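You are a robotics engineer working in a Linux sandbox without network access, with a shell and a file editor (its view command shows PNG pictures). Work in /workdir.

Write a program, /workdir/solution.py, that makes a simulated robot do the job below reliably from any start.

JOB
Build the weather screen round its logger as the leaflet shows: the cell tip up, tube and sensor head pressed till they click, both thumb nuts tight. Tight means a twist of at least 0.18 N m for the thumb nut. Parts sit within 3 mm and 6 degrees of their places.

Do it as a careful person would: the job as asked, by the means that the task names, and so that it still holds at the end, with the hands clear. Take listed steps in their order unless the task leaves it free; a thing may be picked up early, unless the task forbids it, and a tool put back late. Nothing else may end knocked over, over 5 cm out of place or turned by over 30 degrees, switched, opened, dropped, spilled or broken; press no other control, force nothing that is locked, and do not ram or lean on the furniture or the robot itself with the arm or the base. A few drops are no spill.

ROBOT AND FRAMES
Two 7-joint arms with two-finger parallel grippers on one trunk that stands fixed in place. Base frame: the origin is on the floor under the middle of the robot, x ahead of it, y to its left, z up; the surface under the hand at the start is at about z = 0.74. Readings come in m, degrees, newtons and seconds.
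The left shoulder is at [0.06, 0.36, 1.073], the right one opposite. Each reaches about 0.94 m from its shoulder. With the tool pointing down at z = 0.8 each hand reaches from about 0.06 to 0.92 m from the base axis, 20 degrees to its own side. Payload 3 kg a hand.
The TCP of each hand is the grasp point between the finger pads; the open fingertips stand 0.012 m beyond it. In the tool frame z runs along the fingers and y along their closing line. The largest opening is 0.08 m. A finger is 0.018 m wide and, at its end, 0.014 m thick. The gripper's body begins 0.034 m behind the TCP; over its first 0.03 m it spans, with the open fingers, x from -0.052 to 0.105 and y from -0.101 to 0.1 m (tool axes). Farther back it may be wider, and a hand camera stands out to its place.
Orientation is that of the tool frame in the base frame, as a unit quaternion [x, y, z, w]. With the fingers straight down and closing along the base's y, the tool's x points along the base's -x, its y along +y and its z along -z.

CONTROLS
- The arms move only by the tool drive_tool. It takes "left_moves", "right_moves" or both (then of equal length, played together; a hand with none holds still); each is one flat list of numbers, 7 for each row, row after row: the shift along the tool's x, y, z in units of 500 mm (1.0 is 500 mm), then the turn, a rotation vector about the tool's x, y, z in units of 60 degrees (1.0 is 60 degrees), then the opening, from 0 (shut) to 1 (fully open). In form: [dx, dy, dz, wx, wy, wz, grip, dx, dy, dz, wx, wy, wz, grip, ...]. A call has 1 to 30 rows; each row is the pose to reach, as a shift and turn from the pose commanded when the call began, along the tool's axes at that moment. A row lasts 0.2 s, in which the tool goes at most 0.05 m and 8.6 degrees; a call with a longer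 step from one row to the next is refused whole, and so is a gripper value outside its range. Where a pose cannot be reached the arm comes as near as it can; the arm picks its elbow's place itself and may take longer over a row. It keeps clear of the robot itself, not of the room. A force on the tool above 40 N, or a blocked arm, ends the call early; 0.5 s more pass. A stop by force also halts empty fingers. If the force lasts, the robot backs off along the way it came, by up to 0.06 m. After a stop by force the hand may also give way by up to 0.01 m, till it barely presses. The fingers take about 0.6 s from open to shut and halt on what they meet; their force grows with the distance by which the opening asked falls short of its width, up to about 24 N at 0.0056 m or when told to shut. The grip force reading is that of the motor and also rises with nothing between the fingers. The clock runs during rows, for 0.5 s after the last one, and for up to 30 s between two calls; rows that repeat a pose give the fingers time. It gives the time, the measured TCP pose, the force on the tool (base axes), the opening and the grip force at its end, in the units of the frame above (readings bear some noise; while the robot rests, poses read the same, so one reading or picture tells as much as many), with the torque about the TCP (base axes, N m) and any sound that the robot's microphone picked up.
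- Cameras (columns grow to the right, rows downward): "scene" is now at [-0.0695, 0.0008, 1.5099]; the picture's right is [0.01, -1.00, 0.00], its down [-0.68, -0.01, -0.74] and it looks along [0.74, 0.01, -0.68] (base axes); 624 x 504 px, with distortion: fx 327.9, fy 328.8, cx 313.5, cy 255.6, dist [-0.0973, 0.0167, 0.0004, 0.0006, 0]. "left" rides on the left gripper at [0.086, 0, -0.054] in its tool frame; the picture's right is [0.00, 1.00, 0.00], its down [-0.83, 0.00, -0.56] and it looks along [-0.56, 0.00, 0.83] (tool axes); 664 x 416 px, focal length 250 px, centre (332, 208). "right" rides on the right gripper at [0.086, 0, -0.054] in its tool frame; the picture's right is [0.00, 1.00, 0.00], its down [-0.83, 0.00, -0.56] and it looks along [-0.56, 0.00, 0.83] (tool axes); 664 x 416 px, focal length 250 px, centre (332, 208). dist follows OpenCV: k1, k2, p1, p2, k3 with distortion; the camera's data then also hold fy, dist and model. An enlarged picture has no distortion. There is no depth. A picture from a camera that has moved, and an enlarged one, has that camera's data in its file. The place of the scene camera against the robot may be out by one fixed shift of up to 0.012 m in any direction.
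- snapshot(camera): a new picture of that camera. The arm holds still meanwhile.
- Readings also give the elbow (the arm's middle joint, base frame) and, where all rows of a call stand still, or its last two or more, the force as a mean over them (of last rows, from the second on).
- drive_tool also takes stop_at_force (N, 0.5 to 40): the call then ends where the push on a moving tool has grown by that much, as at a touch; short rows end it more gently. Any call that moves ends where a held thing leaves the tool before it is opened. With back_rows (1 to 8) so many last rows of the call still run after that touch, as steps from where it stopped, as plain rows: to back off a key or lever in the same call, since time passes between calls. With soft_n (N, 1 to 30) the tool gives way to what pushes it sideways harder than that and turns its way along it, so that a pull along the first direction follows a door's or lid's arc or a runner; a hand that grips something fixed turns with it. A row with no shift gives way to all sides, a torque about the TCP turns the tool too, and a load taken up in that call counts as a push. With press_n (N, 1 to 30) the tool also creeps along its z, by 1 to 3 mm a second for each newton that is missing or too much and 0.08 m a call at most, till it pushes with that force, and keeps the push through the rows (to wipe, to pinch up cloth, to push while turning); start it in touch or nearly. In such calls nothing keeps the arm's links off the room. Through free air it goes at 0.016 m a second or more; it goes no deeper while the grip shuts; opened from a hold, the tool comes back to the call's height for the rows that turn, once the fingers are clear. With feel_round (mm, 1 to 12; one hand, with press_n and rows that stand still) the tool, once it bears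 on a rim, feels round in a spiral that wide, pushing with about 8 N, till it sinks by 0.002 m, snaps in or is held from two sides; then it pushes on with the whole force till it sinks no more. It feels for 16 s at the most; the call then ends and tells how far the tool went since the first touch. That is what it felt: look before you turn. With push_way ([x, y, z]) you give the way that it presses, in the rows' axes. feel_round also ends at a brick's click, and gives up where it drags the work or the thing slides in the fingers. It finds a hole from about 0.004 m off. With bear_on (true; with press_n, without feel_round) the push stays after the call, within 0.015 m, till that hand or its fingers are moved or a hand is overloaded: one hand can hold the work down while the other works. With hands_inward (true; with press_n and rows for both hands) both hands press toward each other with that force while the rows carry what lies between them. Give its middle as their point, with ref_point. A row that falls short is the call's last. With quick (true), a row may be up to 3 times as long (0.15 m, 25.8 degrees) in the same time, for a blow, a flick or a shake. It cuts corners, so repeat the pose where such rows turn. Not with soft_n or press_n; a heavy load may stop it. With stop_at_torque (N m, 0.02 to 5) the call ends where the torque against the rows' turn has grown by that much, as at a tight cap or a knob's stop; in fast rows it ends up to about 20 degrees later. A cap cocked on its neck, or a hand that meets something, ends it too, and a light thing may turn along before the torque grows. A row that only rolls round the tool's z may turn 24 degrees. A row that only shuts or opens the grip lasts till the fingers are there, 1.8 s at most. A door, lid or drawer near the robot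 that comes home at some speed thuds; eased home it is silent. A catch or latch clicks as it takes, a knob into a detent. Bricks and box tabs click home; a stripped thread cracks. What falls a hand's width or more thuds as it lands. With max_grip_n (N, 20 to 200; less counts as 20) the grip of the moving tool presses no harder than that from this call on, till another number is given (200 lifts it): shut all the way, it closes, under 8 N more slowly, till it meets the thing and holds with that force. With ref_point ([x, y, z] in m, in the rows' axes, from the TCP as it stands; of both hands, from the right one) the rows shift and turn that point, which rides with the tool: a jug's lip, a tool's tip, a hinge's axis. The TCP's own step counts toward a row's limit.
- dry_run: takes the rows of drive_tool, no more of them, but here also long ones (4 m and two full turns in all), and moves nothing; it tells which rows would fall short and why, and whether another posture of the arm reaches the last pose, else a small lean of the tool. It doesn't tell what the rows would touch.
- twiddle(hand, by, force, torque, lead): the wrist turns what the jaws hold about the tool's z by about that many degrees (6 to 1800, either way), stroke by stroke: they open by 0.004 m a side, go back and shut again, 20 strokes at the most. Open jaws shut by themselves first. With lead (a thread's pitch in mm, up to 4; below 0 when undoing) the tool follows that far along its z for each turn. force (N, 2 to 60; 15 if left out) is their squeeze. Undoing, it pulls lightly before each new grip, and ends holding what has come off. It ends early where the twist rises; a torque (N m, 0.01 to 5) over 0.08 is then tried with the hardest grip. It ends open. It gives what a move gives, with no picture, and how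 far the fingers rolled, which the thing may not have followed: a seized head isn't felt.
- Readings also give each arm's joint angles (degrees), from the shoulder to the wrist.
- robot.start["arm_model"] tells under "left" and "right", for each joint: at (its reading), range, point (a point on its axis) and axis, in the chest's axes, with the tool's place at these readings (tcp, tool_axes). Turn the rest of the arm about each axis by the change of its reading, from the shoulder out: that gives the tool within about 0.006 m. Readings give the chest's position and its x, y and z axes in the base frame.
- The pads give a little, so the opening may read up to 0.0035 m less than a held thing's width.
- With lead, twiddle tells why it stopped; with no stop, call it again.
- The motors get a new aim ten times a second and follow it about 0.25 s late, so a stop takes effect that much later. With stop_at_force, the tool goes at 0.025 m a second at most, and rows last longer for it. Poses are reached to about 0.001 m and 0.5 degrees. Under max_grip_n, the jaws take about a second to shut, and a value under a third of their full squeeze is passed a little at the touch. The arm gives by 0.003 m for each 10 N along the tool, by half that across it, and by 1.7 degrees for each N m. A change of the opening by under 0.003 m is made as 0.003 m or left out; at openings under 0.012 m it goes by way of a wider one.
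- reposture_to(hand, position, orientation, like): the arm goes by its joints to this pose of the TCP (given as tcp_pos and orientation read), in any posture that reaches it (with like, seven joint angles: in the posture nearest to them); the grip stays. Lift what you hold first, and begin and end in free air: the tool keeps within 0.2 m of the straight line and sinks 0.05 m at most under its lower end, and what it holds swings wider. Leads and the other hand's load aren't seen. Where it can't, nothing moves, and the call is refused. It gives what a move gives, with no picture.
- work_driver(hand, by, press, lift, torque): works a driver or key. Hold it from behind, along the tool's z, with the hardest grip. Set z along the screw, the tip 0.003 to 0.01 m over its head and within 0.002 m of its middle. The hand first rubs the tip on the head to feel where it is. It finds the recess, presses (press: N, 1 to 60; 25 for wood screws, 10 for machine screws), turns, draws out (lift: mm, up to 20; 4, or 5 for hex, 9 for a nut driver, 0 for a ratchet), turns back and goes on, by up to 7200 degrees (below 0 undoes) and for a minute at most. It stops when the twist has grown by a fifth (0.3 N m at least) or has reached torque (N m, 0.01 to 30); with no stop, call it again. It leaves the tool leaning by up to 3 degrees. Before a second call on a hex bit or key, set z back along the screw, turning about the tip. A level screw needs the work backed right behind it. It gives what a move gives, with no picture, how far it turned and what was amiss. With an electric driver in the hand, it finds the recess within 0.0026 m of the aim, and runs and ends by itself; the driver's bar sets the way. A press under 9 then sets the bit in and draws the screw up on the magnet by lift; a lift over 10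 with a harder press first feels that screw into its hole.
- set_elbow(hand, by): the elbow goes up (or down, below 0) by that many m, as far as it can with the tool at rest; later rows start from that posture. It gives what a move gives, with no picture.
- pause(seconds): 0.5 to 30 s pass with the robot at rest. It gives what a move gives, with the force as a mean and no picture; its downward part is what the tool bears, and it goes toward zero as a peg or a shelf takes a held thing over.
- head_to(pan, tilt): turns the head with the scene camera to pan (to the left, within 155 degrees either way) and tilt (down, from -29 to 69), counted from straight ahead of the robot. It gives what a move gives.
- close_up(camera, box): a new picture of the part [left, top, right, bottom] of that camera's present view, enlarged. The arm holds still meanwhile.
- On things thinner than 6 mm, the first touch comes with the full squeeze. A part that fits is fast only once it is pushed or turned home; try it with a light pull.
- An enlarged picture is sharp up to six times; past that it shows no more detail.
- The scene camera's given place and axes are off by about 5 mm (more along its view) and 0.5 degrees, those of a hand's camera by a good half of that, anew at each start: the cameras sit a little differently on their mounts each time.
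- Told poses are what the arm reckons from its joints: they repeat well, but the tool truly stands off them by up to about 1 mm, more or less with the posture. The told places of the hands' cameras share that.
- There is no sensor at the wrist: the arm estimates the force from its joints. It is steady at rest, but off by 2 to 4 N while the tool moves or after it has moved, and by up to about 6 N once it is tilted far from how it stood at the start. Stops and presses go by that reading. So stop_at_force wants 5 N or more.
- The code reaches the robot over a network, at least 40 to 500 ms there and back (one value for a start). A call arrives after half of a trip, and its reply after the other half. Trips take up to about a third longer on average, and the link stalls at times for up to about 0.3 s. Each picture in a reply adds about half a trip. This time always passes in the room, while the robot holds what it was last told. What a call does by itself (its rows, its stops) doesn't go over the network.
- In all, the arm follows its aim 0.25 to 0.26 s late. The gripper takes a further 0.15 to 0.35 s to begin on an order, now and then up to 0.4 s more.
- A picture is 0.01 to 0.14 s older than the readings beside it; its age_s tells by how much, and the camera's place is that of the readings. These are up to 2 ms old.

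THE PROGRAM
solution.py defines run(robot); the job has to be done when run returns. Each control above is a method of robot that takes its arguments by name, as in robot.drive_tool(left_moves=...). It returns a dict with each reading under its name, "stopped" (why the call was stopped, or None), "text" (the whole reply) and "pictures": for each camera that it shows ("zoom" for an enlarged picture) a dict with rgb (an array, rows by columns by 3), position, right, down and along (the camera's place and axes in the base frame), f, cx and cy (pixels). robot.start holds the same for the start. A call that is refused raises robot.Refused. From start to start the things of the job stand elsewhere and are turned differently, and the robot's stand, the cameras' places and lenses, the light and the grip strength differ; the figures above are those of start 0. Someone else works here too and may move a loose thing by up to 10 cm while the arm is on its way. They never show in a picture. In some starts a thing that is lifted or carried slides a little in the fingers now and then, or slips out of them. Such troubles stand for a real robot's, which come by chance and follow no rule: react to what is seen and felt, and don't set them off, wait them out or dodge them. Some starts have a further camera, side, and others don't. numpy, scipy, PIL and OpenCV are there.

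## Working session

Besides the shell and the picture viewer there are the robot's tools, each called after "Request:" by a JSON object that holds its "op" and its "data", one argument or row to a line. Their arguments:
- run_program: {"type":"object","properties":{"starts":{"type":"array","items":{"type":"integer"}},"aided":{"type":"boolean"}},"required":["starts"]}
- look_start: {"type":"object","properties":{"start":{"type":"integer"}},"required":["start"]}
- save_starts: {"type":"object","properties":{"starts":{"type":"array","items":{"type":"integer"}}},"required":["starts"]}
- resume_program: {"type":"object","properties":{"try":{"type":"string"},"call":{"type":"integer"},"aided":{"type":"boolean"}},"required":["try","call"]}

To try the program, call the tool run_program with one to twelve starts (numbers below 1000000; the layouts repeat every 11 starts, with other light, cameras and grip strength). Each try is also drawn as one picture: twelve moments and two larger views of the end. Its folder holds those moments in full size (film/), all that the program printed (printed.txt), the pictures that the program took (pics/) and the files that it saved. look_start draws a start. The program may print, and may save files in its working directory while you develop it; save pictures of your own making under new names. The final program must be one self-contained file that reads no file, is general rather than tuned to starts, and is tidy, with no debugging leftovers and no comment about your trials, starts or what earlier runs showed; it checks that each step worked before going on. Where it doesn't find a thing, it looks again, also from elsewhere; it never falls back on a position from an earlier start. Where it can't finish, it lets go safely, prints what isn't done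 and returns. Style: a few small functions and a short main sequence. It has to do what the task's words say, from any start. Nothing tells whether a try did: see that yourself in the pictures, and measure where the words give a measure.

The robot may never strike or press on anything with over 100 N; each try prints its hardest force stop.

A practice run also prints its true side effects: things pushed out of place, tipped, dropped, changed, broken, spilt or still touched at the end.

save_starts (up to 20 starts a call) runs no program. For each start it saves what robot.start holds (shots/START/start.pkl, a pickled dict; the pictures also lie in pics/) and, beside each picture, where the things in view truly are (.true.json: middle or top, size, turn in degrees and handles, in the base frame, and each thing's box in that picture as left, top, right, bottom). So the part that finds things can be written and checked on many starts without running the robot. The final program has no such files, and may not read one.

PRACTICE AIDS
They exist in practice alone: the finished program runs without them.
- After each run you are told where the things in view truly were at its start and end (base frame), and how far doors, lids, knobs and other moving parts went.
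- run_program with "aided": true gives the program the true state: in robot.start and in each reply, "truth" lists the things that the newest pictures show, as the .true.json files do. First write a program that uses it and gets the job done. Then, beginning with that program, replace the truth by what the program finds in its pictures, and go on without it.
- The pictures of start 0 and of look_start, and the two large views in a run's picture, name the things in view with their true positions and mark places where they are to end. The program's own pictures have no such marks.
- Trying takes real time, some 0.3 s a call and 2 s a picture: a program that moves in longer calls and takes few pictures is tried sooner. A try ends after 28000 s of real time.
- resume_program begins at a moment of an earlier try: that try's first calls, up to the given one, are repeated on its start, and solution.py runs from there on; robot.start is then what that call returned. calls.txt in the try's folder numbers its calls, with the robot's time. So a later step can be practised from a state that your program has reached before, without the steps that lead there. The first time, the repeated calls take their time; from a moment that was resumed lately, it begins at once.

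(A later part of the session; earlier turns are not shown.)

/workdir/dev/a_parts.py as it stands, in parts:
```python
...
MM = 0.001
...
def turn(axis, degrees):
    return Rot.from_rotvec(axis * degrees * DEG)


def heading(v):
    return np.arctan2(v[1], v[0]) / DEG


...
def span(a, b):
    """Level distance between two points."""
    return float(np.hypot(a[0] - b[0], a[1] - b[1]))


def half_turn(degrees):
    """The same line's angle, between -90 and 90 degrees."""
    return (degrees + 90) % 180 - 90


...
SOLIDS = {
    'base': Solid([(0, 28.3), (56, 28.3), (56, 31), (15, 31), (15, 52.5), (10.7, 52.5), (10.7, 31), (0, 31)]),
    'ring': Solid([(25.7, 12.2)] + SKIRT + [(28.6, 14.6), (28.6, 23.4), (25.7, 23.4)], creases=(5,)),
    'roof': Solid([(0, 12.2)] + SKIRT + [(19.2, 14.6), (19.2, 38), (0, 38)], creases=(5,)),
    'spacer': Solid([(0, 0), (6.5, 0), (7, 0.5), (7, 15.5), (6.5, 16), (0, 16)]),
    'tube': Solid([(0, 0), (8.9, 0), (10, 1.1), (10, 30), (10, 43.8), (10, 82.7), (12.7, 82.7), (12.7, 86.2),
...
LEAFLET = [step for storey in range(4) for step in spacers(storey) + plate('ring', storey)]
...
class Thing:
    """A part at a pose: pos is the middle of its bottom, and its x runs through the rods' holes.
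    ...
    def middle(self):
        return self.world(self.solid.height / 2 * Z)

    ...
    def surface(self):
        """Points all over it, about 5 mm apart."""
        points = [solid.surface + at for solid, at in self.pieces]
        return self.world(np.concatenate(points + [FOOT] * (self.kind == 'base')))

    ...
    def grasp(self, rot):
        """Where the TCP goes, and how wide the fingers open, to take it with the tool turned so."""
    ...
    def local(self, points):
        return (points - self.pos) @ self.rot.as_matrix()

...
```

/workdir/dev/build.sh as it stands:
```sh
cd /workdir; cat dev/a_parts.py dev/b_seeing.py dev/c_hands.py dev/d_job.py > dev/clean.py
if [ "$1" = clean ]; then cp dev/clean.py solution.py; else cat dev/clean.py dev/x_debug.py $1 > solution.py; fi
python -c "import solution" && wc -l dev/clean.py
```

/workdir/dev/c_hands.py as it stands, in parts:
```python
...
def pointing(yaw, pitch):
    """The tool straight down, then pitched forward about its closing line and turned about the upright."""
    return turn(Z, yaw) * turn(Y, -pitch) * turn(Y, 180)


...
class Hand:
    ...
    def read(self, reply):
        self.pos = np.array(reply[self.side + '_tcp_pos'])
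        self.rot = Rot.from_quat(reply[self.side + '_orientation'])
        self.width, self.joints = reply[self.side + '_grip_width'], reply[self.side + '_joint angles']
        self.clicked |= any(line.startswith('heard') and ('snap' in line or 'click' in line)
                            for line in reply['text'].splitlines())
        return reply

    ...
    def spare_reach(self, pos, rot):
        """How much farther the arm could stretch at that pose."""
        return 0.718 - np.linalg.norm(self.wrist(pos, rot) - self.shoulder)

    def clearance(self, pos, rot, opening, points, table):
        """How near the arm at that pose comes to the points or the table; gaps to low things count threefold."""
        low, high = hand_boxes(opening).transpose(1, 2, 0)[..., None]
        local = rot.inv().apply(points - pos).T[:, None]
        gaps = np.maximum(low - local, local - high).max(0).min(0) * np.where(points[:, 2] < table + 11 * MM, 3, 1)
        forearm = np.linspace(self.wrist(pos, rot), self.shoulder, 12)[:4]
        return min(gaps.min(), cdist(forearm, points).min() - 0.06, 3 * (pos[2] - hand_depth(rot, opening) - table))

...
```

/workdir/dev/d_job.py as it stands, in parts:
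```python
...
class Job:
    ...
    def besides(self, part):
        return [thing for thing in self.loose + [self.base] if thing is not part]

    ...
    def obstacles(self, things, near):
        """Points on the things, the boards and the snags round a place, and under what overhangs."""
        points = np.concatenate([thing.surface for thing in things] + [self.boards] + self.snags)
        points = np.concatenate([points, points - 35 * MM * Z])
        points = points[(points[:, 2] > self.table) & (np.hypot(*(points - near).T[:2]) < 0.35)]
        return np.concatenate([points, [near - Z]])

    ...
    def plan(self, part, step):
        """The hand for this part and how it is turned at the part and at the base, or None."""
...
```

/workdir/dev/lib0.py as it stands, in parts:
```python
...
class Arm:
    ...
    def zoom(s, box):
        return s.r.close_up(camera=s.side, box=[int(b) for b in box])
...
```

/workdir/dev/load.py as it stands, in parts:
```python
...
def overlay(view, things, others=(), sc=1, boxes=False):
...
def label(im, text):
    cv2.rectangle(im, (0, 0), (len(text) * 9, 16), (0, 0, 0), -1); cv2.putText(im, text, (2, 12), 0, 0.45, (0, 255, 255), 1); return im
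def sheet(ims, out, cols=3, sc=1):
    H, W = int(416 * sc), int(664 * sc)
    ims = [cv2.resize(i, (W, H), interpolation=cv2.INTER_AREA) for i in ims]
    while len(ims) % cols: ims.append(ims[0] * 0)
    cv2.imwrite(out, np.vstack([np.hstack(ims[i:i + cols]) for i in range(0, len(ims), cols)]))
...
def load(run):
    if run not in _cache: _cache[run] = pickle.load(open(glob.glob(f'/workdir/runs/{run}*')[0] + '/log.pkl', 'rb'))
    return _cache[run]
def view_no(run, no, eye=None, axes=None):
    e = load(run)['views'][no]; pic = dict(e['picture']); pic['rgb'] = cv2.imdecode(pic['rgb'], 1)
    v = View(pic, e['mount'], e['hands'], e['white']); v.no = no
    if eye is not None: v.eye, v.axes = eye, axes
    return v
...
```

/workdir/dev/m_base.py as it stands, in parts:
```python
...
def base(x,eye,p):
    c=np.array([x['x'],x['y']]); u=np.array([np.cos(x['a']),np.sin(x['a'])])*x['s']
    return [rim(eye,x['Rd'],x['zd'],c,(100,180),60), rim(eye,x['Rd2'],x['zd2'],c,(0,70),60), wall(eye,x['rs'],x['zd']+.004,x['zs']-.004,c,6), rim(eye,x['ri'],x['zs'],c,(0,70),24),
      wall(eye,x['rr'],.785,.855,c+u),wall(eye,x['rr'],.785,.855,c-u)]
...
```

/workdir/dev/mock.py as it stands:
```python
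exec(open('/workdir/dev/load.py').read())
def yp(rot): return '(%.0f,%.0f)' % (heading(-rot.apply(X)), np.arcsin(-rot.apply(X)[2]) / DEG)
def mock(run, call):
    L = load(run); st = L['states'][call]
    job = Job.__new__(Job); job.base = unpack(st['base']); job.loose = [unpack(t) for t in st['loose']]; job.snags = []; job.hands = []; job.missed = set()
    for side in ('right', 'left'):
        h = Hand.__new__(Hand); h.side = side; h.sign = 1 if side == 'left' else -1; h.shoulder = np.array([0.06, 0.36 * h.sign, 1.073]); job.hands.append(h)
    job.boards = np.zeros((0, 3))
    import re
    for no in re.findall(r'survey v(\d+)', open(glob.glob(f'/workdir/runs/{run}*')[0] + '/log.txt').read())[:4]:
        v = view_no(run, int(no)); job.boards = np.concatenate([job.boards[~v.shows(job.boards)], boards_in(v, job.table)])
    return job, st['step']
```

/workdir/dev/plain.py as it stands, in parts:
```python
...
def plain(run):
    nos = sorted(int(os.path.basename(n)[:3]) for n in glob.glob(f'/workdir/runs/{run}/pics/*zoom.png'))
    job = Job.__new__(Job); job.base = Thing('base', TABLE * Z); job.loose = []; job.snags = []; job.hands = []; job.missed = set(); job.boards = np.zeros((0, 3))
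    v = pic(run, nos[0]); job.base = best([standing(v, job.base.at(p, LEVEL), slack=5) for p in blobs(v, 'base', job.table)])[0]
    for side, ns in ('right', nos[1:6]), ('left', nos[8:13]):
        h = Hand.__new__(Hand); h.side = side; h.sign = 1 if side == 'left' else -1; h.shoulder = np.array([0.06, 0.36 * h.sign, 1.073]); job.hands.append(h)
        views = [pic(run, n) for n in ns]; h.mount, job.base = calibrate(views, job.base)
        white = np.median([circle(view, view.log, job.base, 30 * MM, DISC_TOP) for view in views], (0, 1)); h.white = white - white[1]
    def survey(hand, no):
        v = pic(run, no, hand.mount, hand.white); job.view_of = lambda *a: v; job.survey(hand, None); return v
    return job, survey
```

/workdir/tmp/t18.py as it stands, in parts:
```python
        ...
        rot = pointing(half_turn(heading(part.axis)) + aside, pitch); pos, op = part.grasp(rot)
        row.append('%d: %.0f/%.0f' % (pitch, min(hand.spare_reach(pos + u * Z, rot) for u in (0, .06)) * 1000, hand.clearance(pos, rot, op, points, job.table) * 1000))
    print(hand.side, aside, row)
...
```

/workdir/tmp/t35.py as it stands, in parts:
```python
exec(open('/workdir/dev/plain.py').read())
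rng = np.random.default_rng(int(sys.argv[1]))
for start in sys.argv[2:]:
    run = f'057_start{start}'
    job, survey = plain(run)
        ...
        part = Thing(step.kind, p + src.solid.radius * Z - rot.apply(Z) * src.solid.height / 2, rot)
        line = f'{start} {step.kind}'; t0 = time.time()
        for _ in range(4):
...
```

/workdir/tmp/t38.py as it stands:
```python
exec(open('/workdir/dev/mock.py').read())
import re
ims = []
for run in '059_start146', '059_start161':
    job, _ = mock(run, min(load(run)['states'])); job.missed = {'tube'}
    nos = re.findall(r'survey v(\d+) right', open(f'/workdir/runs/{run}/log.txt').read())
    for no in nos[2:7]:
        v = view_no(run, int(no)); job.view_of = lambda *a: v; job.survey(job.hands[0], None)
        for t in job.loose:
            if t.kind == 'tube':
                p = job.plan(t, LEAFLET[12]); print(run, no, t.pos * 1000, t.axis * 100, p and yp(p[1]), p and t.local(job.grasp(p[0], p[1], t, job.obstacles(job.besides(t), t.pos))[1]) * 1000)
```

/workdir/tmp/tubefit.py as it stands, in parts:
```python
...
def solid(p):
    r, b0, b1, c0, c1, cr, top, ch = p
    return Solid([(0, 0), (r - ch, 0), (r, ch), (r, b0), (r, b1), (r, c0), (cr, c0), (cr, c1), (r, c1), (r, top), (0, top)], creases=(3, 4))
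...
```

```bash
cd /workdir && cat >> tmp/t38.py <<'EOF'
t = [t for t in job.loose if t.kind == 'tube'][0]; hand = job.hands[0]; points = job.obstacles(job.besides(t), t.pos)
print([(x.kind, np.rint(x.pos * 1000).tolist()) for x in job.loose if span(x.pos, t.pos) < 0.16])
for aside in -24, -36, -48:
    for pitch in 6, 14, 22:
        rot = pointing(heading(t.axis) + aside, pitch); pos, op = t.grasp(rot); out = []
        for mm in 0, 25, 50:
            p = pos - mm * MM * t.axis
            g = [hand.clearance(p, rot, op, q[None], job.table) for q in points[::3]]; k = np.argmin(g)
            out.append('r%.0f c%.0f %s' % (hand.spare_reach(p, rot) * 1000, g[k] * 1000, np.rint(rot.inv().apply(points[::3][k] - p) * 1000)))
        print(aside, pitch, '%.0f' % (op * 1000), out)
EOF
python tmp/t38.py | tail -10 | cut -c1-250
```

```text
[('head', [799.0, -443.0, 750.0]), ('nut', [905.0, -404.0, 749.0]), ('nut', [851.0, -393.0, 748.0]), ('tube', [858.0, -332.0, 750.0]), ('roof', [860.0, -218.0, 740.0]), ('cell', [797.0, -381.0, 749.0])]
-24 6 46 ['r-13 c-7 [-3. 30.  1.]', 'r-3 c-8 [ 7. 31.  4.]', 'r6 c-1 [ 33. -94. -36.]']
-24 14 46 ['r5 c-6 [-3. 30.  1.]', 'r14 c-8 [ 7. 31.  3.]', 'r22 c-9 [ 95.   1. -44.]']
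-24 22 46 ['r19 c-6 [-3. 30.  2.]', 'r28 c-8 [ 97.  -8. -58.]', 'r36 c-20 [ 84.   3. -55.]']
-36 6 55 ['r-11 c-6 [ 2. 34.  3.]', 'r-1 c-7 [-1. 36. -0.]', 'r8 c-7 [ 1. 40.  8.]']
-36 14 55 ['r9 c-6 [ 2. 34.  3.]', 'r19 c-7 [-2. 36. -0.]', 'r27 c-8 [ 91. -12. -43.]']
-36 22 55 ['r26 c-6 [ 2. 34.  2.]', 'r35 c-7 [-2. 36.  0.]', 'r43 c-15 [ 79. -10. -52.]']
-48 6 66 ['r-10 c-6 [ 0. 39.  3.]', 'r-1 c-6 [-4. 41.  2.]', 'r8 c-9 [-4. 38.  6.]']
-48 14 66 ['r12 c-6 [ 0. 39.  3.]', 'r21 c-6 [-4. 41.  3.]', 'r30 c-8 [ 4. 45.  6.]']
-48 22 66 ['r30 c-7 [  4.  53. -26.]', 'r39 c-5 [-4. 39.  1.]', 'r48 c-10 [ 25. -58. -45.]']
```

```bash
cd /workdir && cat > tmp/t39.py <<'EOF'
exec(open('/workdir/dev/plain.py').read())
rng = np.random.default_rng(int(sys.argv[1]))
for start in sys.argv[2:]:
    run = f'057_start{start}'
    job, survey = plain(run)
    nos = sorted(int(os.path.basename(n)[:3]) for n in glob.glob(f'/workdir/runs/{run}/pics/*zoom.png'))
    views = [survey(job.hands[h], n) for h, n in zip([0, 0, 1, 1], [nos[6], nos[7], nos[13], nos[14]])]
    loose0 = list(job.loose); pieces0 = list(job.base.pieces)
    for k in 12, 13, 14, 18, 4, 16:
        step = LEAFLET[k]; job.base.pieces = pieces0 + [(SOLIDS[s.kind], np.array([s.x, 0, s.home]) * MM) for s in LEAFLET[:k]]
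        job.loose = list(loose0)
        for s in LEAFLET[:k + 1]:
            src = min((t for t in job.loose if t.kind == s.kind), key=lambda t: span(t.pos, job.base.pos)); job.loose.remove(src)
        pts = np.concatenate([t.surface for t in job.loose + [job.base]] + [job.boards]); line = f'{start} {step.kind}'
        for _ in range(12):
            while True:
                p = src.pos + (job.base.pos - src.pos) * rng.uniform(0, .7) + rng.normal(0, 0.03, 3); p[2] = job.table
                rot = turn(Z, rng.uniform(0, 360)) * turn(Y, 90)
                part = Thing(step.kind, p + src.solid.radius * Z - rot.apply(Z) * src.solid.height / 2, rot)
                if cdist(pts[:, :2], part.surface[::5, :2]).min() > 0.003: break
            job.loose.append(part); plan = job.plan(part, step); job.loose.remove(part)
            if not plan: line += f' NO({part.middle[0] * 100:.0f},{part.middle[1] * 100:.0f})'; continue
            hand, here, _ = plan
            cost, pos, opening = job.grasp(hand, here, part, job.obstacles(job.besides(part), part.pos))
            line += ' %.0f/%.0f' % (abs(half_turn(heading(here.apply(X)) - heading(part.axis))), part.local(pos)[2] * 1000)
        print(line, flush=True)
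EOF
(OMP_NUM_THREADS=1 python tmp/t39.py 1 152 154 > tmp/o1.txt 2>&1 &  OMP_NUM_THREADS=1 python tmp/t39.py 2 153 158 > tmp/o2.txt 2>&1; wait); cat tmp/o1.txt tmp/o2.txt
```

```text
152 tube 0/71 12/71 0/71 0/71 0/71 0/70 0/71 0/70 0/70 12/73 0/71 0/71
152 cell 0/20 0/20 78/13 0/23 0/18 0/15 0/21 78/13 0/17 0/18 0/21 0/20
152 head 0/18 0/18 0/18 0/18 90/12 0/18 0/18 0/17 0/13 0/18 0/18 0/18
152 nut 0/29 0/29 0/28 0/28 0/27 0/28 12/29 0/29 0/28 0/28 0/28 0/29
152 spacer 0/11 78/9 0/14 0/14 78/9 90/8 0/14 78/8 0/14 12/10 0/20 0/15
152 spacer 78/8 90/8 24/18 24/9 12/11 0/19 0/12 0/11 12/17 90/8 24/13 24/5
154 tube NO(89,-25) NO(92,-35) NO(95,-43) NO(87,-28) NO(88,-11) NO(84,-11) NO(87,-16) NO(90,-28) NO(90,-17) NO(95,-35) NO(93,-41) NO(93,-33)
154 cell 78/13 78/13 90/12 12/16 0/18 90/12 0/20 0/20 0/20 0/18 0/20 0/20
154 head 12/17 12/17 24/16 90/12 12/18 NO(76,-15) 0/18 12/23 90/12 78/11 0/18 90/12
154 nut 0/28 0/28 12/29 0/28 0/28 0/28 0/28 0/28 0/29 0/28 0/28 0/28
154 spacer 78/8 0/14 90/8 78/9 0/12 0/14 0/12 0/14 0/11 0/15 0/14 0/11
154 spacer 0/5 0/14 NO(70,-7) NO(69,-16) 12/16 24/11 0/21 78/9 90/8 0/14 24/18 90/8
153 tube 24/76 NO(84,-47) 0/71 0/71 36/71 36/75 12/66 12/66 12/71 0/71 48/72 24/71
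153 cell 0/22 12/18 90/12 0/21 0/20 0/21 0/19 12/18 78/13 0/21 12/21 0/20
153 head 0/18 0/18 0/18 90/12 24/21 0/18 NO(75,-17) 90/12 0/18 0/18 0/18 0/18
153 nut 0/28 0/28 0/29 0/28 0/28 0/28 24/28 0/28 0/28 0/29 0/28 0/29
153 spacer 12/9 0/15 0/20 90/8 0/15 24/5 12/6 78/9 24/19 78/9 24/9 0/10
153 spacer 78/7 0/14 12/19 90/8 24/14 24/12 78/9 24/12 12/12 NO(77,-12) 90/8 90/8
158 tube 48/19 12/21 0/21 NO(80,-13) NO(96,-36) 0/21 NO(96,-28) NO(88,-10) 24/46 NO(97,-36) 12/21 NO(89,-29)
158 cell 24/19 12/21 0/20 24/10 0/20 12/17 0/21 78/13 12/22 0/20 24/20 78/13
158 head 0/18 NO(83,-8) 0/18 0/18 0/18 NO(77,-14) 24/21 78/12 78/12 NO(82,-12) 0/18 12/18
158 nut 0/29 0/29 NO(90,-29) 0/28 0/29 0/28 NO(77,-12) 0/28 NO(78,-11) 0/28 0/28 NO(85,-14)
158 spacer 0/18 0/10 90/8 90/8 24/21 NO(65,-15) 0/13 0/14 12/9 0/10 0/15 90/8
158 spacer 0/13 78/10 24/9 78/8 0/14 12/14 NO(75,-11) NO(77,-10) 78/8 0/16 12/11 0/13
```

```bash
cd /workdir && mkdir -p dev/v060 && cp dev/[abcd]_*.py dev/v060/ && sh dev/build.sh && awk 'length > 120' dev/clean.py
```

```text
1327 dev/clean.py
```

Request:
{"op": "run_program", "data": {
  "starts": [164,165,166,167,168,169,170,171,172,173,174,175]
}}

```text
start 164: the program ran to its end; ended at 1093 s after 518 calls; force stops 0; side effects: none; picture: runs/060_start164/film.png
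truly, at the start (base frame, m): screen base middle [0.742, -0.019, 0.808], turned -92.0 degrees; louvre ring middle [0.647, 0.152, 0.752], turned -85.0 degrees; louvre ring middle [0.668, 0.37, 0.752], turned -120.0 degrees; louvre ring middle [0.828, 0.156, 0.752], turned -74.0 degrees; louvre ring middle [0.855, 0.376, 0.752], turned -91.0 degrees; screen roof middle [0.88, -0.247, 0.759], turned -100.0 degrees; spacer middle [0.658, -0.186, 0.757], turned -98.0 degrees; spacer middle [0.651, -0.235, 0.757], turned -98.0 degrees; spacer middle [0.644, -0.285, 0.757], turned -98.0 degrees; spacer middle [0.637, -0.334, 0.757], turned -98.0 degrees; spacer middle [0.63, -0.384, 0.757], turned -98.0 degrees; spacer middle [0.707, -0.193, 0.757], turned -98.0 degrees; spacer middle [0.7, -0.242, 0.757], turned -98.0 degrees; spacer middle [0.693, -0.292, 0.757], turned -98.0 degrees; spacer middle [0.686, -0.341, 0.757], turned -98.0 degrees; spacer middle [0.679, -0.391, 0.757], turned -98.0 degrees
truly, at the end (base frame, m): screen base middle [0.743, -0.019, 0.808], turned -92.0 degrees; louvre ring middle [0.743, -0.02, 0.805], turned -92.0 degrees; louvre ring middle [0.743, -0.019, 0.824], turned -91.0 degrees; louvre ring middle [0.743, -0.02, 0.787], turned -91.0 degrees; louvre ring middle [0.743, -0.019, 0.842], turned -92.0 degrees; screen roof middle [0.743, -0.018, 0.868], turned -92.0 degrees; spacer middle [0.741, -0.062, 0.779], turned -78.0 degrees; spacer middle [0.741, -0.062, 0.797], turned -77.0 degrees; spacer middle [0.741, -0.062, 0.816], turned -101.0 degrees; spacer middle [0.741, -0.062, 0.834], turned -99.0 degrees; spacer middle [0.744, 0.024, 0.779], turned -103.0 degrees; spacer middle [0.744, 0.024, 0.797], turned -111.0 degrees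; spacer middle [0.744, 0.024, 0.816], turned -99.0 degrees; spacer middle [0.744, 0.024, 0.834], turned -99.0 degrees; spacer middle [0.744, 0.024, 0.853], turned -101.0 degrees; logger cell middle [0.743, -0.019, 0.863], turned -92.0 degrees
The weather screen is built.
cpu 54 ['SETBACK the tube slipped out of the fingers call 288']

start 165: the program ran to its end; ended at 1168 s after 527 calls; force stops 0; side effects: none; picture: runs/060_start165/film.png
truly, at the start (base frame, m): screen base middle [0.764, -0.023, 0.808], turned -74.0 degrees; louvre ring middle [0.648, 0.175, 0.752], turned -85.0 degrees; louvre ring middle [0.671, 0.38, 0.752], turned -109.0 degrees; louvre ring middle [0.82, 0.162, 0.752], turned -72.0 degrees; louvre ring middle [0.86, 0.353, 0.752], turned -105.0 degrees; screen roof middle [0.806, -0.226, 0.759], turned -79.0 degrees; spacer middle [0.603, -0.176, 0.757], turned -87.0 degrees; spacer middle [0.606, -0.226, 0.757], turned -87.0 degrees; spacer middle [0.609, -0.276, 0.757], turned -87.0 degrees; spacer middle [0.612, -0.326, 0.757], turned -87.0 degrees; spacer middle [0.615, -0.376, 0.757], turned -87.0 degrees; spacer middle [0.653, -0.173, 0.757], turned -87.0 degrees; spacer middle [0.656, -0.223, 0.757], turned -87.0 degrees; spacer middle [0.659, -0.273, 0.757], turned -87.0 degrees; spacer middle [0.662, -0.323, 0.757], turned -87.0 degrees; spacer middle [0.665, -0.373, 0.757], turned -87.0 degrees
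truly, at the end (base frame, m): screen base middle [0.763, -0.023, 0.808], turned -74.0 degrees; louvre ring middle [0.763, -0.023, 0.805], turned -74.0 degrees; louvre ring middle [0.764, -0.023, 0.842], turned -75.0 degrees; louvre ring middle [0.764, -0.023, 0.787], turned -75.0 degrees; louvre ring middle [0.763, -0.022, 0.824], turned -74.0 degrees; screen roof middle [0.764, -0.022, 0.868], turned -75.0 degrees; spacer middle [0.775, -0.064, 0.779], turned -73.0 degrees; spacer middle [0.774, -0.064, 0.797], turned -61.0 degrees; spacer middle [0.775, -0.064, 0.816], turned -72.0 degrees; spacer middle [0.751, 0.019, 0.779], turned -76.0 degrees; spacer middle [0.752, 0.019, 0.797], turned -71.0 degrees; spacer middle [0.752, 0.019, 0.816], turned -68.0 degrees; spacer middle [0.752, 0.019, 0.834], turned -73.0 degrees; logger cell middle [0.764, -0.023, 0.863], turned -78.0 degrees; logger tube middle [0.763, -0.023, 0.818], turned -72.0 degrees; sensor head middle [0.763, -0.023, 0.869], turned -70.0 degrees
The weather screen is built.
cpu 89 ['SETBACK the ring slipped out of the fingers call 210']

start 166: the program ran to its end; ended at 1306 s after 520 calls; force stops 0; side effects: none; picture: runs/060_start166/film.png
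truly, at the start (base frame, m): screen base middle [0.779, -0.007, 0.808], turned -94.0 degrees; louvre ring middle [0.675, 0.17, 0.752], turned -82.0 degrees; louvre ring middle [0.659, 0.363, 0.752], turned -94.0 degrees; louvre ring middle [0.866, 0.173, 0.752], turned -73.0 degrees; louvre ring middle [0.826, 0.351, 0.752], turned -78.0 degrees; screen roof middle [0.807, -0.199, 0.759], turned -79.0 degrees; spacer middle [0.633, -0.134, 0.757], turned -94.0 degrees; spacer middle [0.63, -0.184, 0.757], turned -94.0 degrees; spacer middle [0.626, -0.234, 0.757], turned -94.0 degrees; spacer middle [0.622, -0.284, 0.757], turned -94.0 degrees; spacer middle [0.618, -0.334, 0.757], turned -94.0 degrees; spacer middle [0.683, -0.138, 0.757], turned -94.0 degrees; spacer middle [0.679, -0.188, 0.757], turned -94.0 degrees; spacer middle [0.676, -0.238, 0.757], turned -94.0 degrees; spacer middle [0.672, -0.288, 0.757], turned -94.0 degrees; spacer middle [0.668, -0.337, 0.757], turned -94.0 degrees
truly, at the end (base frame, m): screen base middle [0.778, -0.007, 0.808], turned -94.0 degrees; louvre ring middle [0.779, -0.007, 0.805], turned -94.0 degrees; louvre ring middle [0.779, -0.008, 0.842], turned -94.0 degrees; louvre ring middle [0.779, -0.007, 0.787], turned -94.0 degrees; louvre ring middle [0.779, -0.008, 0.824], turned -94.0 degrees; screen roof middle [0.779, -0.006, 0.868], turned -94.0 degrees; spacer middle [0.776, -0.05, 0.779], turned -98.0 degrees; spacer middle [0.775, -0.049, 0.797], turned -97.0 degrees; spacer middle [0.776, -0.05, 0.816], turned -97.0 degrees; spacer middle [0.775, -0.05, 0.834], turned -96.0 degrees; spacer middle [0.782, 0.036, 0.779], turned -98.0 degrees; spacer middle [0.782, 0.036, 0.797], turned -98.0 degrees; spacer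 middle [0.781, 0.036, 0.816], turned -97.0 degrees; spacer middle [0.781, 0.036, 0.834], turned -98.0 degrees; spacer middle [0.781, 0.036, 0.853], turned -98.0 degrees; logger cell middle [0.778, -0.007, 0.863], turned -117.0 degrees
The weather screen is built.
cpu 103 ['SETBACK the ring is not home call 102']

start 167: the program ran to its end; ended at 1115 s after 483 calls; force stops 0; side effects: none; picture: runs/060_start167/film.png
truly, at the start (base frame, m): screen base middle [0.745, -0.024, 0.808], turned -98.0 degrees; louvre ring middle [0.665, 0.161, 0.752], turned -89.0 degrees; louvre ring middle [0.677, 0.346, 0.752], turned -97.0 degrees; louvre ring middle [0.896, 0.171, 0.752], turned -69.0 degrees; louvre ring middle [0.854, 0.384, 0.752], turned -101.0 degrees; screen roof middle [0.85, -0.205, 0.759], turned -106.0 degrees; spacer middle [0.603, -0.189, 0.757], turned -89.0 degrees; spacer middle [0.604, -0.239, 0.757], turned -89.0 degrees; spacer middle [0.605, -0.289, 0.757], turned -89.0 degrees; spacer middle [0.606, -0.339, 0.757], turned -89.0 degrees; spacer middle [0.607, -0.389, 0.757], turned -89.0 degrees; spacer middle [0.653, -0.188, 0.757], turned -89.0 degrees; spacer middle [0.654, -0.238, 0.757], turned -89.0 degrees; spacer middle [0.655, -0.288, 0.757], turned -89.0 degrees; spacer middle [0.656, -0.338, 0.757], turned -89.0 degrees; spacer middle [0.657, -0.388, 0.757], turned -89.0 degrees
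truly, at the end (base frame, m): screen base middle [0.745, -0.023, 0.808], turned -99.0 degrees; louvre ring middle [0.745, -0.024, 0.787], turned -99.0 degrees; louvre ring middle [0.745, -0.024, 0.824], turned -99.0 degrees; louvre ring middle [0.746, -0.023, 0.805], turned -99.0 degrees; louvre ring middle [0.745, -0.024, 0.842], turned -99.0 degrees; screen roof middle [0.745, -0.023, 0.868], turned -100.0 degrees; spacer middle [0.739, -0.066, 0.779], turned -97.0 degrees; spacer middle [0.739, -0.066, 0.797], turned -98.0 degrees; spacer middle [0.739, -0.066, 0.816], turned -97.0 degrees; spacer middle [0.751, 0.019, 0.779], turned -94.0 degrees; spacer middle [0.751, 0.019, 0.797], turned -101.0 degrees; spacer middle [0.751, 0.019, 0.816], turned -98.0 degrees; spacer middle [0.751, 0.019, 0.834], turned -110.0 degrees; logger cell middle [0.745, -0.023, 0.863], turned -92.0 degrees; logger tube middle [0.745, -0.023, 0.818], turned -92.0 degrees; sensor head middle [0.745, -0.023, 0.869], turned -92.0 degrees
The weather screen is built.
cpu 41 []

start 168: the program ran to its end; ended at 1080 s after 505 calls; force stops 0; side effects: none; picture: runs/060_start168/film.png
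truly, at the start (base frame, m): screen base middle [0.77, -0.018, 0.808], turned -96.0 degrees; louvre ring middle [0.649, 0.16, 0.752], turned -82.0 degrees; louvre ring middle [0.669, 0.332, 0.752], turned -102.0 degrees; louvre ring middle [0.839, 0.166, 0.752], turned -78.0 degrees; louvre ring middle [0.856, 0.367, 0.752], turned -94.0 degrees; screen roof middle [0.848, -0.204, 0.759], turned -90.0 degrees; spacer middle [0.643, -0.163, 0.757], turned -100.0 degrees; spacer middle [0.634, -0.212, 0.757], turned -100.0 degrees; spacer middle [0.625, -0.262, 0.757], turned -100.0 degrees; spacer middle [0.616, -0.311, 0.757], turned -100.0 degrees; spacer middle [0.607, -0.36, 0.757], turned -100.0 degrees; spacer middle [0.693, -0.172, 0.757], turned -100.0 degrees; spacer middle [0.684, -0.221, 0.757], turned -100.0 degrees; spacer middle [0.675, -0.271, 0.757], turned -100.0 degrees; spacer middle [0.666, -0.32, 0.757], turned -100.0 degrees; spacer middle [0.657, -0.369, 0.757], turned -100.0 degrees
truly, at the end (base frame, m): screen base middle [0.769, -0.017, 0.808], turned -96.0 degrees; louvre ring middle [0.77, -0.018, 0.805], turned -96.0 degrees; louvre ring middle [0.769, -0.018, 0.824], turned -97.0 degrees; louvre ring middle [0.769, -0.017, 0.787], turned -96.0 degrees; louvre ring middle [0.77, -0.018, 0.842], turned -96.0 degrees; screen roof middle [0.769, -0.017, 0.868], turned -97.0 degrees; spacer middle [0.765, -0.06, 0.779], turned -105.0 degrees; spacer middle [0.764, -0.06, 0.797], turned -107.0 degrees; spacer middle [0.764, -0.06, 0.816], turned -107.0 degrees; spacer middle [0.764, -0.06, 0.834], turned -106.0 degrees; spacer middle [0.764, -0.06, 0.853], turned -107.0 degrees; spacer middle [0.774, 0.026, 0.779], turned -106.0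 degrees; spacer middle [0.774, 0.026, 0.797], turned -105.0 degrees; spacer middle [0.774, 0.025, 0.816], turned -98.0 degrees; spacer middle [0.774, 0.026, 0.834], turned -106.0 degrees; spacer middle [0.774, 0.025, 0.853], turned -107.0 degrees
The weather screen is built.
cpu 48 []

start 169: the program ran to its end; ended at 1209 s after 669 calls; force stops 0; side effects: none; picture: runs/060_start169/film.png
truly, at the start (base frame, m): screen base middle [0.744, -0.013, 0.808], turned -79.0 degrees; louvre ring middle [0.648, 0.179, 0.752], turned -88.0 degrees; louvre ring middle [0.669, 0.364, 0.752], turned -122.0 degrees; louvre ring middle [0.835, 0.158, 0.752], turned -89.0 degrees; louvre ring middle [0.878, 0.33, 0.752], turned -103.0 degrees; screen roof middle [0.846, -0.205, 0.759], turned -105.0 degrees; spacer middle [0.625, -0.188, 0.757], turned -85.0 degrees; spacer middle [0.629, -0.238, 0.757], turned -85.0 degrees; spacer middle [0.634, -0.288, 0.757], turned -85.0 degrees; spacer middle [0.638, -0.338, 0.757], turned -85.0 degrees; spacer middle [0.643, -0.387, 0.757], turned -85.0 degrees; spacer middle [0.675, -0.184, 0.757], turned -85.0 degrees; spacer middle [0.679, -0.234, 0.757], turned -85.0 degrees; spacer middle [0.684, -0.283, 0.757], turned -85.0 degrees; spacer middle [0.688, -0.333, 0.757], turned -85.0 degrees; spacer middle [0.693, -0.383, 0.757], turned -85.0 degrees
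truly, at the end (base frame, m): screen base middle [0.744, -0.012, 0.808], turned -79.0 degrees; louvre ring middle [0.744, -0.013, 0.805], turned -78.0 degrees; louvre ring middle [0.744, -0.013, 0.841], turned -79.0 degrees; louvre ring middle [0.744, -0.013, 0.787], turned -79.0 degrees; louvre ring middle [0.744, -0.013, 0.823], turned -79.0 degrees; screen roof middle [0.744, -0.013, 0.867], turned -78.0 degrees; spacer middle [0.752, -0.055, 0.779], turned -73.0 degrees; spacer middle [0.752, -0.055, 0.797], turned -75.0 degrees; spacer middle [0.752, -0.055, 0.816], turned -74.0 degrees; spacer middle [0.752, -0.055, 0.834], turned -74.0 degrees; spacer middle [0.752, -0.055, 0.852], turned -74.0 degrees; spacer middle [0.736, 0.03, 0.779], turned -75.0 degrees; spacer middle [0.735, 0.029, 0.797], turned -99.0 degrees; spacer middle [0.736, 0.03, 0.816], turned -74.0 degrees; spacer middle [0.736, 0.029, 0.834], turned -75.0 degrees; spacer middle [0.736, 0.03, 0.852], turned -74.0 degrees
Stopped: no nut was found within reach. Not done: fit nut, tighten nut, tighten nut
cpu 184 ['SETBACK the nut slipped out of the fingers call 421', 'SETBACK no nut was found within reach call 481', 'SETBACK no nut was found within reach call 543', 'SETBACK no nut was found within reach call 605', 'SETBACK no nut was found within reach call 667']

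start 170: the program ran to its end; ended at 1159 s after 488 calls; force stops 0; side effects: none; picture: runs/060_start170/film.png
truly, at the start (base frame, m): screen base middle [0.746, -0.008, 0.808], turned -89.0 degrees; louvre ring middle [0.658, 0.168, 0.752], turned -76.0 degrees; louvre ring middle [0.673, 0.34, 0.752], turned -93.0 degrees; louvre ring middle [0.84, 0.164, 0.752], turned -75.0 degrees; louvre ring middle [0.868, 0.375, 0.752], turned -79.0 degrees; screen roof middle [0.791, -0.255, 0.759], turned -90.0 degrees; spacer middle [0.617, -0.209, 0.757], turned -91.0 degrees; spacer middle [0.616, -0.259, 0.757], turned -91.0 degrees; spacer middle [0.615, -0.309, 0.757], turned -91.0 degrees; spacer middle [0.614, -0.359, 0.757], turned -91.0 degrees; spacer middle [0.613, -0.409, 0.757], turned -91.0 degrees; spacer middle [0.667, -0.21, 0.757], turned -91.0 degrees; spacer middle [0.666, -0.26, 0.757], turned -91.0 degrees; spacer middle [0.665, -0.31, 0.757], turned -91.0 degrees; spacer middle [0.664, -0.36, 0.757], turned -91.0 degrees; spacer middle [0.663, -0.41, 0.757], turned -91.0 degrees
truly, at the end (base frame, m): screen base middle [0.745, -0.009, 0.808], turned -90.0 degrees; louvre ring middle [0.746, -0.009, 0.787], turned -90.0 degrees; louvre ring middle [0.745, -0.008, 0.824], turned -90.0 degrees; louvre ring middle [0.745, -0.008, 0.805], turned -90.0 degrees; louvre ring middle [0.746, -0.008, 0.842], turned -90.0 degrees; screen roof middle [0.746, -0.008, 0.868], turned -90.0 degrees; spacer middle [0.746, -0.051, 0.779], turned -91.0 degrees; spacer middle [0.746, -0.051, 0.797], turned -93.0 degrees; spacer middle [0.745, -0.051, 0.816], turned -80.0 degrees; spacer middle [0.746, -0.052, 0.834],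 turned -90.0 degrees; spacer middle [0.745, -0.051, 0.853], turned -96.0 degrees; spacer middle [0.745, 0.035, 0.779], turned -89.0 degrees; spacer middle [0.745, 0.035, 0.797], turned -82.0 degrees; spacer middle [0.745, 0.035, 0.816], turned -91.0 degrees; spacer middle [0.745, 0.035, 0.834], turned -90.0 degrees; spacer middle [0.745, 0.034, 0.853], turned -91.0 degrees
The weather screen is built.
cpu 42 []

start 171: the program ran to its end; ended at 1105 s after 517 calls; force stops 0; side effects: none; picture: runs/060_start171/film.png
truly, at the start (base frame, m): screen base middle [0.788, -0.02, 0.808], turned -79.0 degrees; louvre ring middle [0.667, 0.161, 0.752], turned -81.0 degrees; louvre ring middle [0.666, 0.337, 0.752], turned -98.0 degrees; louvre ring middle [0.845, 0.17, 0.752], turned -70.0 degrees; louvre ring middle [0.826, 0.366, 0.752], turned -83.0 degrees; screen roof middle [0.808, -0.203, 0.759], turned -77.0 degrees; spacer middle [0.607, -0.129, 0.757], turned -88.0 degrees; spacer middle [0.609, -0.179, 0.757], turned -88.0 degrees; spacer middle [0.611, -0.229, 0.757], turned -88.0 degrees; spacer middle [0.613, -0.279, 0.757], turned -88.0 degrees; spacer middle [0.615, -0.329, 0.757], turned -88.0 degrees; spacer middle [0.657, -0.127, 0.757], turned -88.0 degrees; spacer middle [0.659, -0.177, 0.757], turned -88.0 degrees; spacer middle [0.661, -0.227, 0.757], turned -88.0 degrees; spacer middle [0.663, -0.277, 0.757], turned -88.0 degrees; spacer middle [0.665, -0.327, 0.757], turned -88.0 degrees
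truly, at the end (base frame, m): screen base middle [0.787, -0.019, 0.808], turned -79.0 degrees; louvre ring middle [0.788, -0.019, 0.805], turned -79.0 degrees; louvre ring middle [0.787, -0.019, 0.824], turned -79.0 degrees; louvre ring middle [0.788, -0.019, 0.787], turned -79.0 degrees; louvre ring middle [0.788, -0.019, 0.842], turned -79.0 degrees; screen roof middle [0.787, -0.019, 0.868], turned -79.0 degrees; spacer middle [0.779, 0.023, 0.797], turned -81.0 degrees; spacer middle [0.796, -0.061, 0.797], turned -79.0 degrees; spacer middle [0.796, -0.062, 0.816], turned -79.0 degrees; spacer middle [0.796, -0.061, 0.834], turned -78.0 degrees; spacer middle [0.795, -0.061, 0.853], turned -77.0 degrees; spacer middle [0.779, 0.023, 0.779], turned -79.0 degrees; spacer middle [0.796, -0.062, 0.779], turned -65.0 degrees; spacer middle [0.779, 0.023, 0.816], turned -77.0 degrees; spacer middle [0.779, 0.023, 0.834], turned -83.0 degrees; spacer middle [0.779, 0.023, 0.853], turned -78.0 degrees
The weather screen is built.
cpu 48 []

start 172: the program ran to its end; ended at 1176 s after 517 calls; force stops 0; side effects: none; picture: runs/060_start172/film.png
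truly, at the start (base frame, m): screen base middle [0.746, -0.009, 0.808], turned -84.0 degrees; louvre ring middle [0.675, 0.17, 0.752], turned -82.0 degrees; louvre ring middle [0.688, 0.368, 0.752], turned -90.0 degrees; louvre ring middle [0.845, 0.17, 0.752], turned -70.0 degrees; louvre ring middle [0.851, 0.389, 0.752], turned -76.0 degrees; screen roof middle [0.859, -0.219, 0.759], turned -81.0 degrees; spacer middle [0.656, -0.149, 0.757], turned -97.0 degrees; spacer middle [0.651, -0.199, 0.757], turned -97.0 degrees; spacer middle [0.645, -0.249, 0.757], turned -97.0 degrees; spacer middle [0.639, -0.298, 0.757], turned -97.0 degrees; spacer middle [0.634, -0.348, 0.757], turned -97.0 degrees; spacer middle [0.706, -0.155, 0.757], turned -97.0 degrees; spacer middle [0.7, -0.205, 0.757], turned -97.0 degrees; spacer middle [0.695, -0.254, 0.757], turned -97.0 degrees; spacer middle [0.689, -0.304, 0.757], turned -97.0 degrees; spacer middle [0.683, -0.354, 0.757], turned -97.0 degrees
truly, at the end (base frame, m): screen base middle [0.746, -0.009, 0.808], turned -83.0 degrees; louvre ring middle [0.746, -0.009, 0.787], turned -82.0 degrees; louvre ring middle [0.745, -0.009, 0.824], turned -83.0 degrees; louvre ring middle [0.746, -0.01, 0.805], turned -83.0 degrees; louvre ring middle [0.746, -0.009, 0.842], turned -83.0 degrees; screen roof middle [0.746, -0.008, 0.868], turned -83.0 degrees; spacer middle [0.751, -0.052, 0.779], turned -88.0 degrees; spacer middle [0.751, -0.052, 0.797], turned -89.0 degrees; spacer middle [0.751, -0.052, 0.816], turned -99.0 degrees; spacer middle [0.751, -0.052, 0.834], turned -87.0 degrees; spacer middle [0.74, 0.033, 0.779], turned -96.0 degrees; spacer middle [0.741, 0.033, 0.797], turned -87.0 degrees; spacer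 middle [0.741, 0.033, 0.816], turned -87.0 degrees; spacer middle [0.741, 0.033, 0.834], turned -81.0 degrees; logger cell middle [0.746, -0.009, 0.863], turned -95.0 degrees; logger tube middle [0.746, -0.009, 0.818], turned -95.0 degrees
The weather screen is built.
cpu 57 ['SETBACK the spacer slipped out of the fingers call 354']

start 173: the program ran to its end; ended at 1207 s after 497 calls; force stops 0; side effects: none; picture: runs/060_start173/film.png
truly, at the start (base frame, m): screen base middle [0.743, -0.029, 0.808], turned -89.0 degrees; louvre ring middle [0.645, 0.143, 0.752], turned -78.0 degrees; louvre ring middle [0.689, 0.347, 0.752], turned -91.0 degrees; louvre ring middle [0.839, 0.16, 0.752], turned -90.0 degrees; louvre ring middle [0.912, 0.32, 0.752], turned -80.0 degrees; screen roof middle [0.818, -0.226, 0.759], turned -60.0 degrees; spacer middle [0.627, -0.169, 0.757], turned -91.0 degrees; spacer middle [0.626, -0.219, 0.757], turned -91.0 degrees; spacer middle [0.626, -0.269, 0.757], turned -91.0 degrees; spacer middle [0.626, -0.319, 0.757], turned -91.0 degrees; spacer middle [0.625, -0.369, 0.757], turned -91.0 degrees; spacer middle [0.677, -0.17, 0.757], turned -91.0 degrees; spacer middle [0.676, -0.22, 0.757], turned -91.0 degrees; spacer middle [0.676, -0.27, 0.757], turned -91.0 degrees; spacer middle [0.676, -0.32, 0.757], turned -91.0 degrees; spacer middle [0.675, -0.37, 0.757], turned -91.0 degrees
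truly, at the end (base frame, m): screen base middle [0.742, -0.029, 0.808], turned -89.0 degrees; louvre ring middle [0.742, -0.029, 0.787], turned -89.0 degrees; louvre ring middle [0.743, -0.028, 0.824], turned -89.0 degrees; louvre ring middle [0.743, -0.028, 0.805], turned -89.0 degrees; louvre ring middle [0.742, -0.029, 0.842], turned -89.0 degrees; screen roof middle [0.743, -0.028, 0.868], turned -89.0 degrees; spacer middle [0.743, -0.072, 0.779], turned -87.0 degrees; spacer middle [0.743, -0.072, 0.797], turned -90.0 degrees; spacer middle [0.743, -0.072, 0.816], turned -89.0 degrees; spacer middle [0.743, -0.072, 0.834], turned -88.0 degrees; spacer middle [0.743, -0.071, 0.853], turned -90.0 degrees; spacer middle [0.741, 0.014, 0.779], turned -89.0 degrees; spacer middle [0.742, 0.014, 0.797], turned -90.0 degrees; spacer middle [0.742, 0.014, 0.816], turned -89.0 degrees; spacer middle [0.742, 0.014, 0.834], turned -89.0 degrees; spacer middle [0.742, 0.015, 0.853], turned -90.0 degrees
The weather screen is built.
cpu 43 []

start 174: the program ran to its end; ended at 1165 s after 494 calls; force stops 0; side effects: none; picture: runs/060_start174/film.png
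truly, at the start (base frame, m): screen base middle [0.754, -0.026, 0.808], turned -102.0 degrees; louvre ring middle [0.671, 0.172, 0.752], turned -92.0 degrees; louvre ring middle [0.656, 0.35, 0.752], turned -105.0 degrees; louvre ring middle [0.839, 0.171, 0.752], turned -69.0 degrees; louvre ring middle [0.85, 0.378, 0.752], turned -101.0 degrees; screen roof middle [0.913, -0.172, 0.759], turned -89.0 degrees; spacer middle [0.646, -0.201, 0.757], turned -100.0 degrees; spacer middle [0.638, -0.25, 0.757], turned -100.0 degrees; spacer middle [0.629, -0.299, 0.757], turned -100.0 degrees; spacer middle [0.621, -0.349, 0.757], turned -100.0 degrees; spacer middle [0.613, -0.398, 0.757], turned -100.0 degrees; spacer middle [0.695, -0.209, 0.757], turned -100.0 degrees; spacer middle [0.687, -0.258, 0.757], turned -100.0 degrees; spacer middle [0.679, -0.308, 0.757], turned -100.0 degrees; spacer middle [0.67, -0.357, 0.757], turned -100.0 degrees; spacer middle [0.662, -0.406, 0.757], turned -100.0 degrees
truly, at the end (base frame, m): screen base middle [0.754, -0.026, 0.808], turned -102.0 degrees; louvre ring middle [0.754, -0.026, 0.805], turned -102.0 degrees; louvre ring middle [0.754, -0.026, 0.824], turned -102.0 degrees; louvre ring middle [0.755, -0.025, 0.787], turned -102.0 degrees; louvre ring middle [0.754, -0.025, 0.842], turned -102.0 degrees; screen roof middle [0.754, -0.025, 0.868], turned -103.0 degrees; spacer middle [0.745, -0.068, 0.779], turned -103.0 degrees; spacer middle [0.745, -0.068, 0.797], turned -103.0 degrees; spacer middle [0.745, -0.068, 0.816], turned -103.0 degrees; spacer middle [0.745, -0.068, 0.834], turned -103.0 degrees; spacer middle [0.745, -0.067, 0.853], turned -111.0 degrees; spacer middle [0.763, 0.017, 0.779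], turned -100.0 degrees; spacer middle [0.763, 0.016, 0.797], turned -102.0 degrees; spacer middle [0.763, 0.017, 0.816], turned -103.0 degrees; spacer middle [0.763, 0.016, 0.834], turned -103.0 degrees; spacer middle [0.763, 0.017, 0.853], turned -112.0 degrees
The weather screen is built.
cpu 41 []

start 175: the program ran to its end; ended at 1187 s after 483 calls; force stops 0; side effects: none; picture: runs/060_start175/film.png
truly, at the start (base frame, m): screen base middle [0.742, -0.019, 0.808], turned -92.0 degrees; louvre ring middle [0.647, 0.152, 0.752], turned -85.0 degrees; louvre ring middle [0.668, 0.37, 0.752], turned -120.0 degrees; louvre ring middle [0.828, 0.157, 0.752], turned -74.0 degrees; louvre ring middle [0.855, 0.377, 0.752], turned -91.0 degrees; screen roof middle [0.881, -0.247, 0.759], turned -100.0 degrees; spacer middle [0.658, -0.185, 0.757], turned -98.0 degrees; spacer middle [0.651, -0.235, 0.757], turned -98.0 degrees; spacer middle [0.644, -0.284, 0.757], turned -98.0 degrees; spacer middle [0.637, -0.334, 0.757], turned -98.0 degrees; spacer middle [0.63, -0.383, 0.757], turned -98.0 degrees; spacer middle [0.707, -0.192, 0.757], turned -98.0 degrees; spacer middle [0.7, -0.242, 0.757], turned -98.0 degrees; spacer middle [0.693, -0.291, 0.757], turned -98.0 degrees; spacer middle [0.686, -0.341, 0.757], turned -98.0 degrees; spacer middle [0.679, -0.39, 0.757], turned -98.0 degrees
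truly, at the end (base frame, m): screen base middle [0.742, -0.018, 0.808], turned -92.0 degrees; louvre ring middle [0.742, -0.018, 0.787], turned -92.0 degrees; louvre ring middle [0.742, -0.018, 0.824], turned -92.0 degrees; louvre ring middle [0.742, -0.018, 0.805], turned -92.0 degrees; louvre ring middle [0.742, -0.019, 0.842], turned -92.0 degrees; screen roof middle [0.743, -0.017, 0.868], turned -92.0 degrees; spacer middle [0.741, -0.061, 0.779], turned -100.0 degrees; spacer middle [0.743, 0.025, 0.779], turned -95.0 degrees; logger tube middle [0.742, -0.018, 0.818], turned -92.0 degrees; thumb nut middle [0.743, 0.025, 0.882], turned -141.0 degrees; thumb nut middle [0.741, -0.061, 0.882], turned -129.0 degrees; spacer board middle [0.668, -0.288, 0.747], turned -98.0 degrees; logger board middle [0.844, -0.398, 0.753], turned -90.0 degrees
The weather screen is built.
cpu 41 []
```

```bash
cd /workdir; grep -B3 -A14 "SETBACK the nut slipped" runs/060_start169/log.txt | cut -c1-230; grep " plan nut" runs/060_start169/log.txt | cut -c1-120 | head -8; echo; grep -B9 -A0 "SETBACK the ring is not" runs/060_start166/log.txt | cut -c1-200;  grep -A1 "  caught" runs/060_start166/log.txt | cut -c1-200; cat > tmp/t37.py <<'EOF'
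exec(open('/workdir/dev/load.py').read())
import re
ims = []
for run in '060_start169',:
    nos = re.findall(r'survey v(\d+) right', open(f'/workdir/runs/{run}/log.txt').read())
    for no in nos[2:4] + [nos[8], nos[10]]: ims.append(label(overlay(view_no(run, int(no)), []), run + ' ' + no))
sheet(ims, '/workdir/tmp/a.png', 2, 0.8)
EOF
python tmp/t37.py
```

```text
 661.4   fit255 v[91] standing q=0.81 nut [ 891.6 -341.1  748.8] tilt [0. 0.] yaw 0.0
 665.0   lower 18.2 -> 18.0
 669.2    #421 right [ 890.3 -340.7  964. ] w 0.0 F [3.9, 1.8, -0.4] ['heard: thud', 'stopped in row 6 (right hand): the held thing left the tool; the commanded pose is now the measured one']
 669.2 SETBACK the nut slipped out of the fingers call 421
 678.9   fit256 v[92, 93] locate q=0.59 base [744.8 -13.1 740.1] tilt [0. 0.] yaw -78.8
 678.9   fit257 v[92] align q=0.63 base [744.9 -12.9 740.4] tilt [0. 0.] yaw -78.8
 678.9   fit258 v[93] align q=0.74 base [744.7 -13.3 740.2] tilt [0. 0.] yaw -78.8
 678.9   fit259 v[92, 93] locate q=0.83 base [744.8 -12.4 740.4] tilt [0. 0.] yaw -78.1
 683.5 survey v94 right (0.66, 0.3) 
 687.4   fit260 v[95] lying q=0.75 nut [ 998.7 -260.4  742.2] tilt [-47.2 -29.3] yaw -35.6 [-0.8 -0.5  0.2]
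 687.4 survey v95 right (0.87, 0.3) nut_(994,-261,747)
 695.0 survey v96 left (0.66, 0.3) nut_(994,-261,747)
 698.7 survey v97 left (0.87, 0.3) nut_(994,-261,747)
 702.9   fit261 v[98] align q=0.56 base [745.1 -12.9 740.1] tilt [0. 0.] yaw -78.1
 702.9   fit262 v[98] is_home q=0.07 nut [754.1 -54.7 868.6] tilt [-0.2 -0.4] yaw -78.1
 702.9   fit263 v[99] align q=0.41 base [744.8 -13.  740.3] tilt [0. 0.] yaw -78.1
 702.9   fit264 v[99] is_home q=0.12 nut [753.6 -55.3 869.4] tilt [ 0.1 -0.2] yaw -78.1
 702.9   height 0.4 False
 626.1  plan nut [ 839.1 -354.9  747.7] tilt [0. 0.] yaw 0.0 ('right', '(-0,15)', '(11,15)')
 654.5  plan nut [ 892.8 -341.2  748.1] tilt [0. 0.] yaw 0.0 ('right', '(-0,20)', '(11,20)')
 702.9  plan nut [ 994.4 -261.2  747.4] tilt [-47.2 -29.3] yaw -35.6 None
 706.3  plan nut [ 994.4 -261.2  747.4] tilt [-47.2 -29.3] yaw -35.6 None
 713.0  plan nut [ 994.4 -261.2  747.4] tilt [-47.2 -29.3] yaw -35.6 None
 719.7  plan nut [ 994.3 -261.4  747.4] tilt [-47.  -29.6] yaw -34.4 None
 727.4  plan nut [ 994.3 -261.4  747.4] tilt [-47.  -29.6] yaw -34.4 None
 733.8  plan nut [ 994.3 -261.4  747.4] tilt [-47.  -29.6] yaw -34.4 None

 170.6   fit44 v[25] align q=0.64 ring [778.8  -8.5 888.8] tilt [-0.1  0.4] yaw -94.3
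 170.6   sight: shift [ 0.3 -1.6  0.4] in base [  1.4   0.6 148.5] dyaw -0.7 w 56.8
 175.9   lower 8.2 -> 7.8
 179.3   lower 34.2 -> 33.7
 182.1   fit45 v[26] align q=0.63 base [778.4  -6.6 740.4] tilt [0. 0.] yaw -94.2
 182.1   fit46 v[26] is_home q=0.18 ring [778.2  -7.1 774.3] tilt [0.9 0.9] yaw -94.2
 182.1   fit47 v[27] align q=0.61 base [777.7  -6.5 740.1] tilt [0. 0.] yaw -94.2
 182.1   fit48 v[27] is_home q=0.14 ring [779.2  -6.9 774.7] tilt [-1.3  0.2] yaw -94.2
 182.1   height -0.5 False
 182.1 SETBACK the ring is not home call 102
 275.3   caught ring [779.3  -3.7 784.7] tilt [-1.5 -9. ] yaw -94.0
 289.9   lower 29.2 -> 29.5
--
 296.9   caught None
 296.9   fit63 v[38] align q=0.73 base [778.5  -6.8 740.6] tilt [0. 0.] yaw -94.2
```

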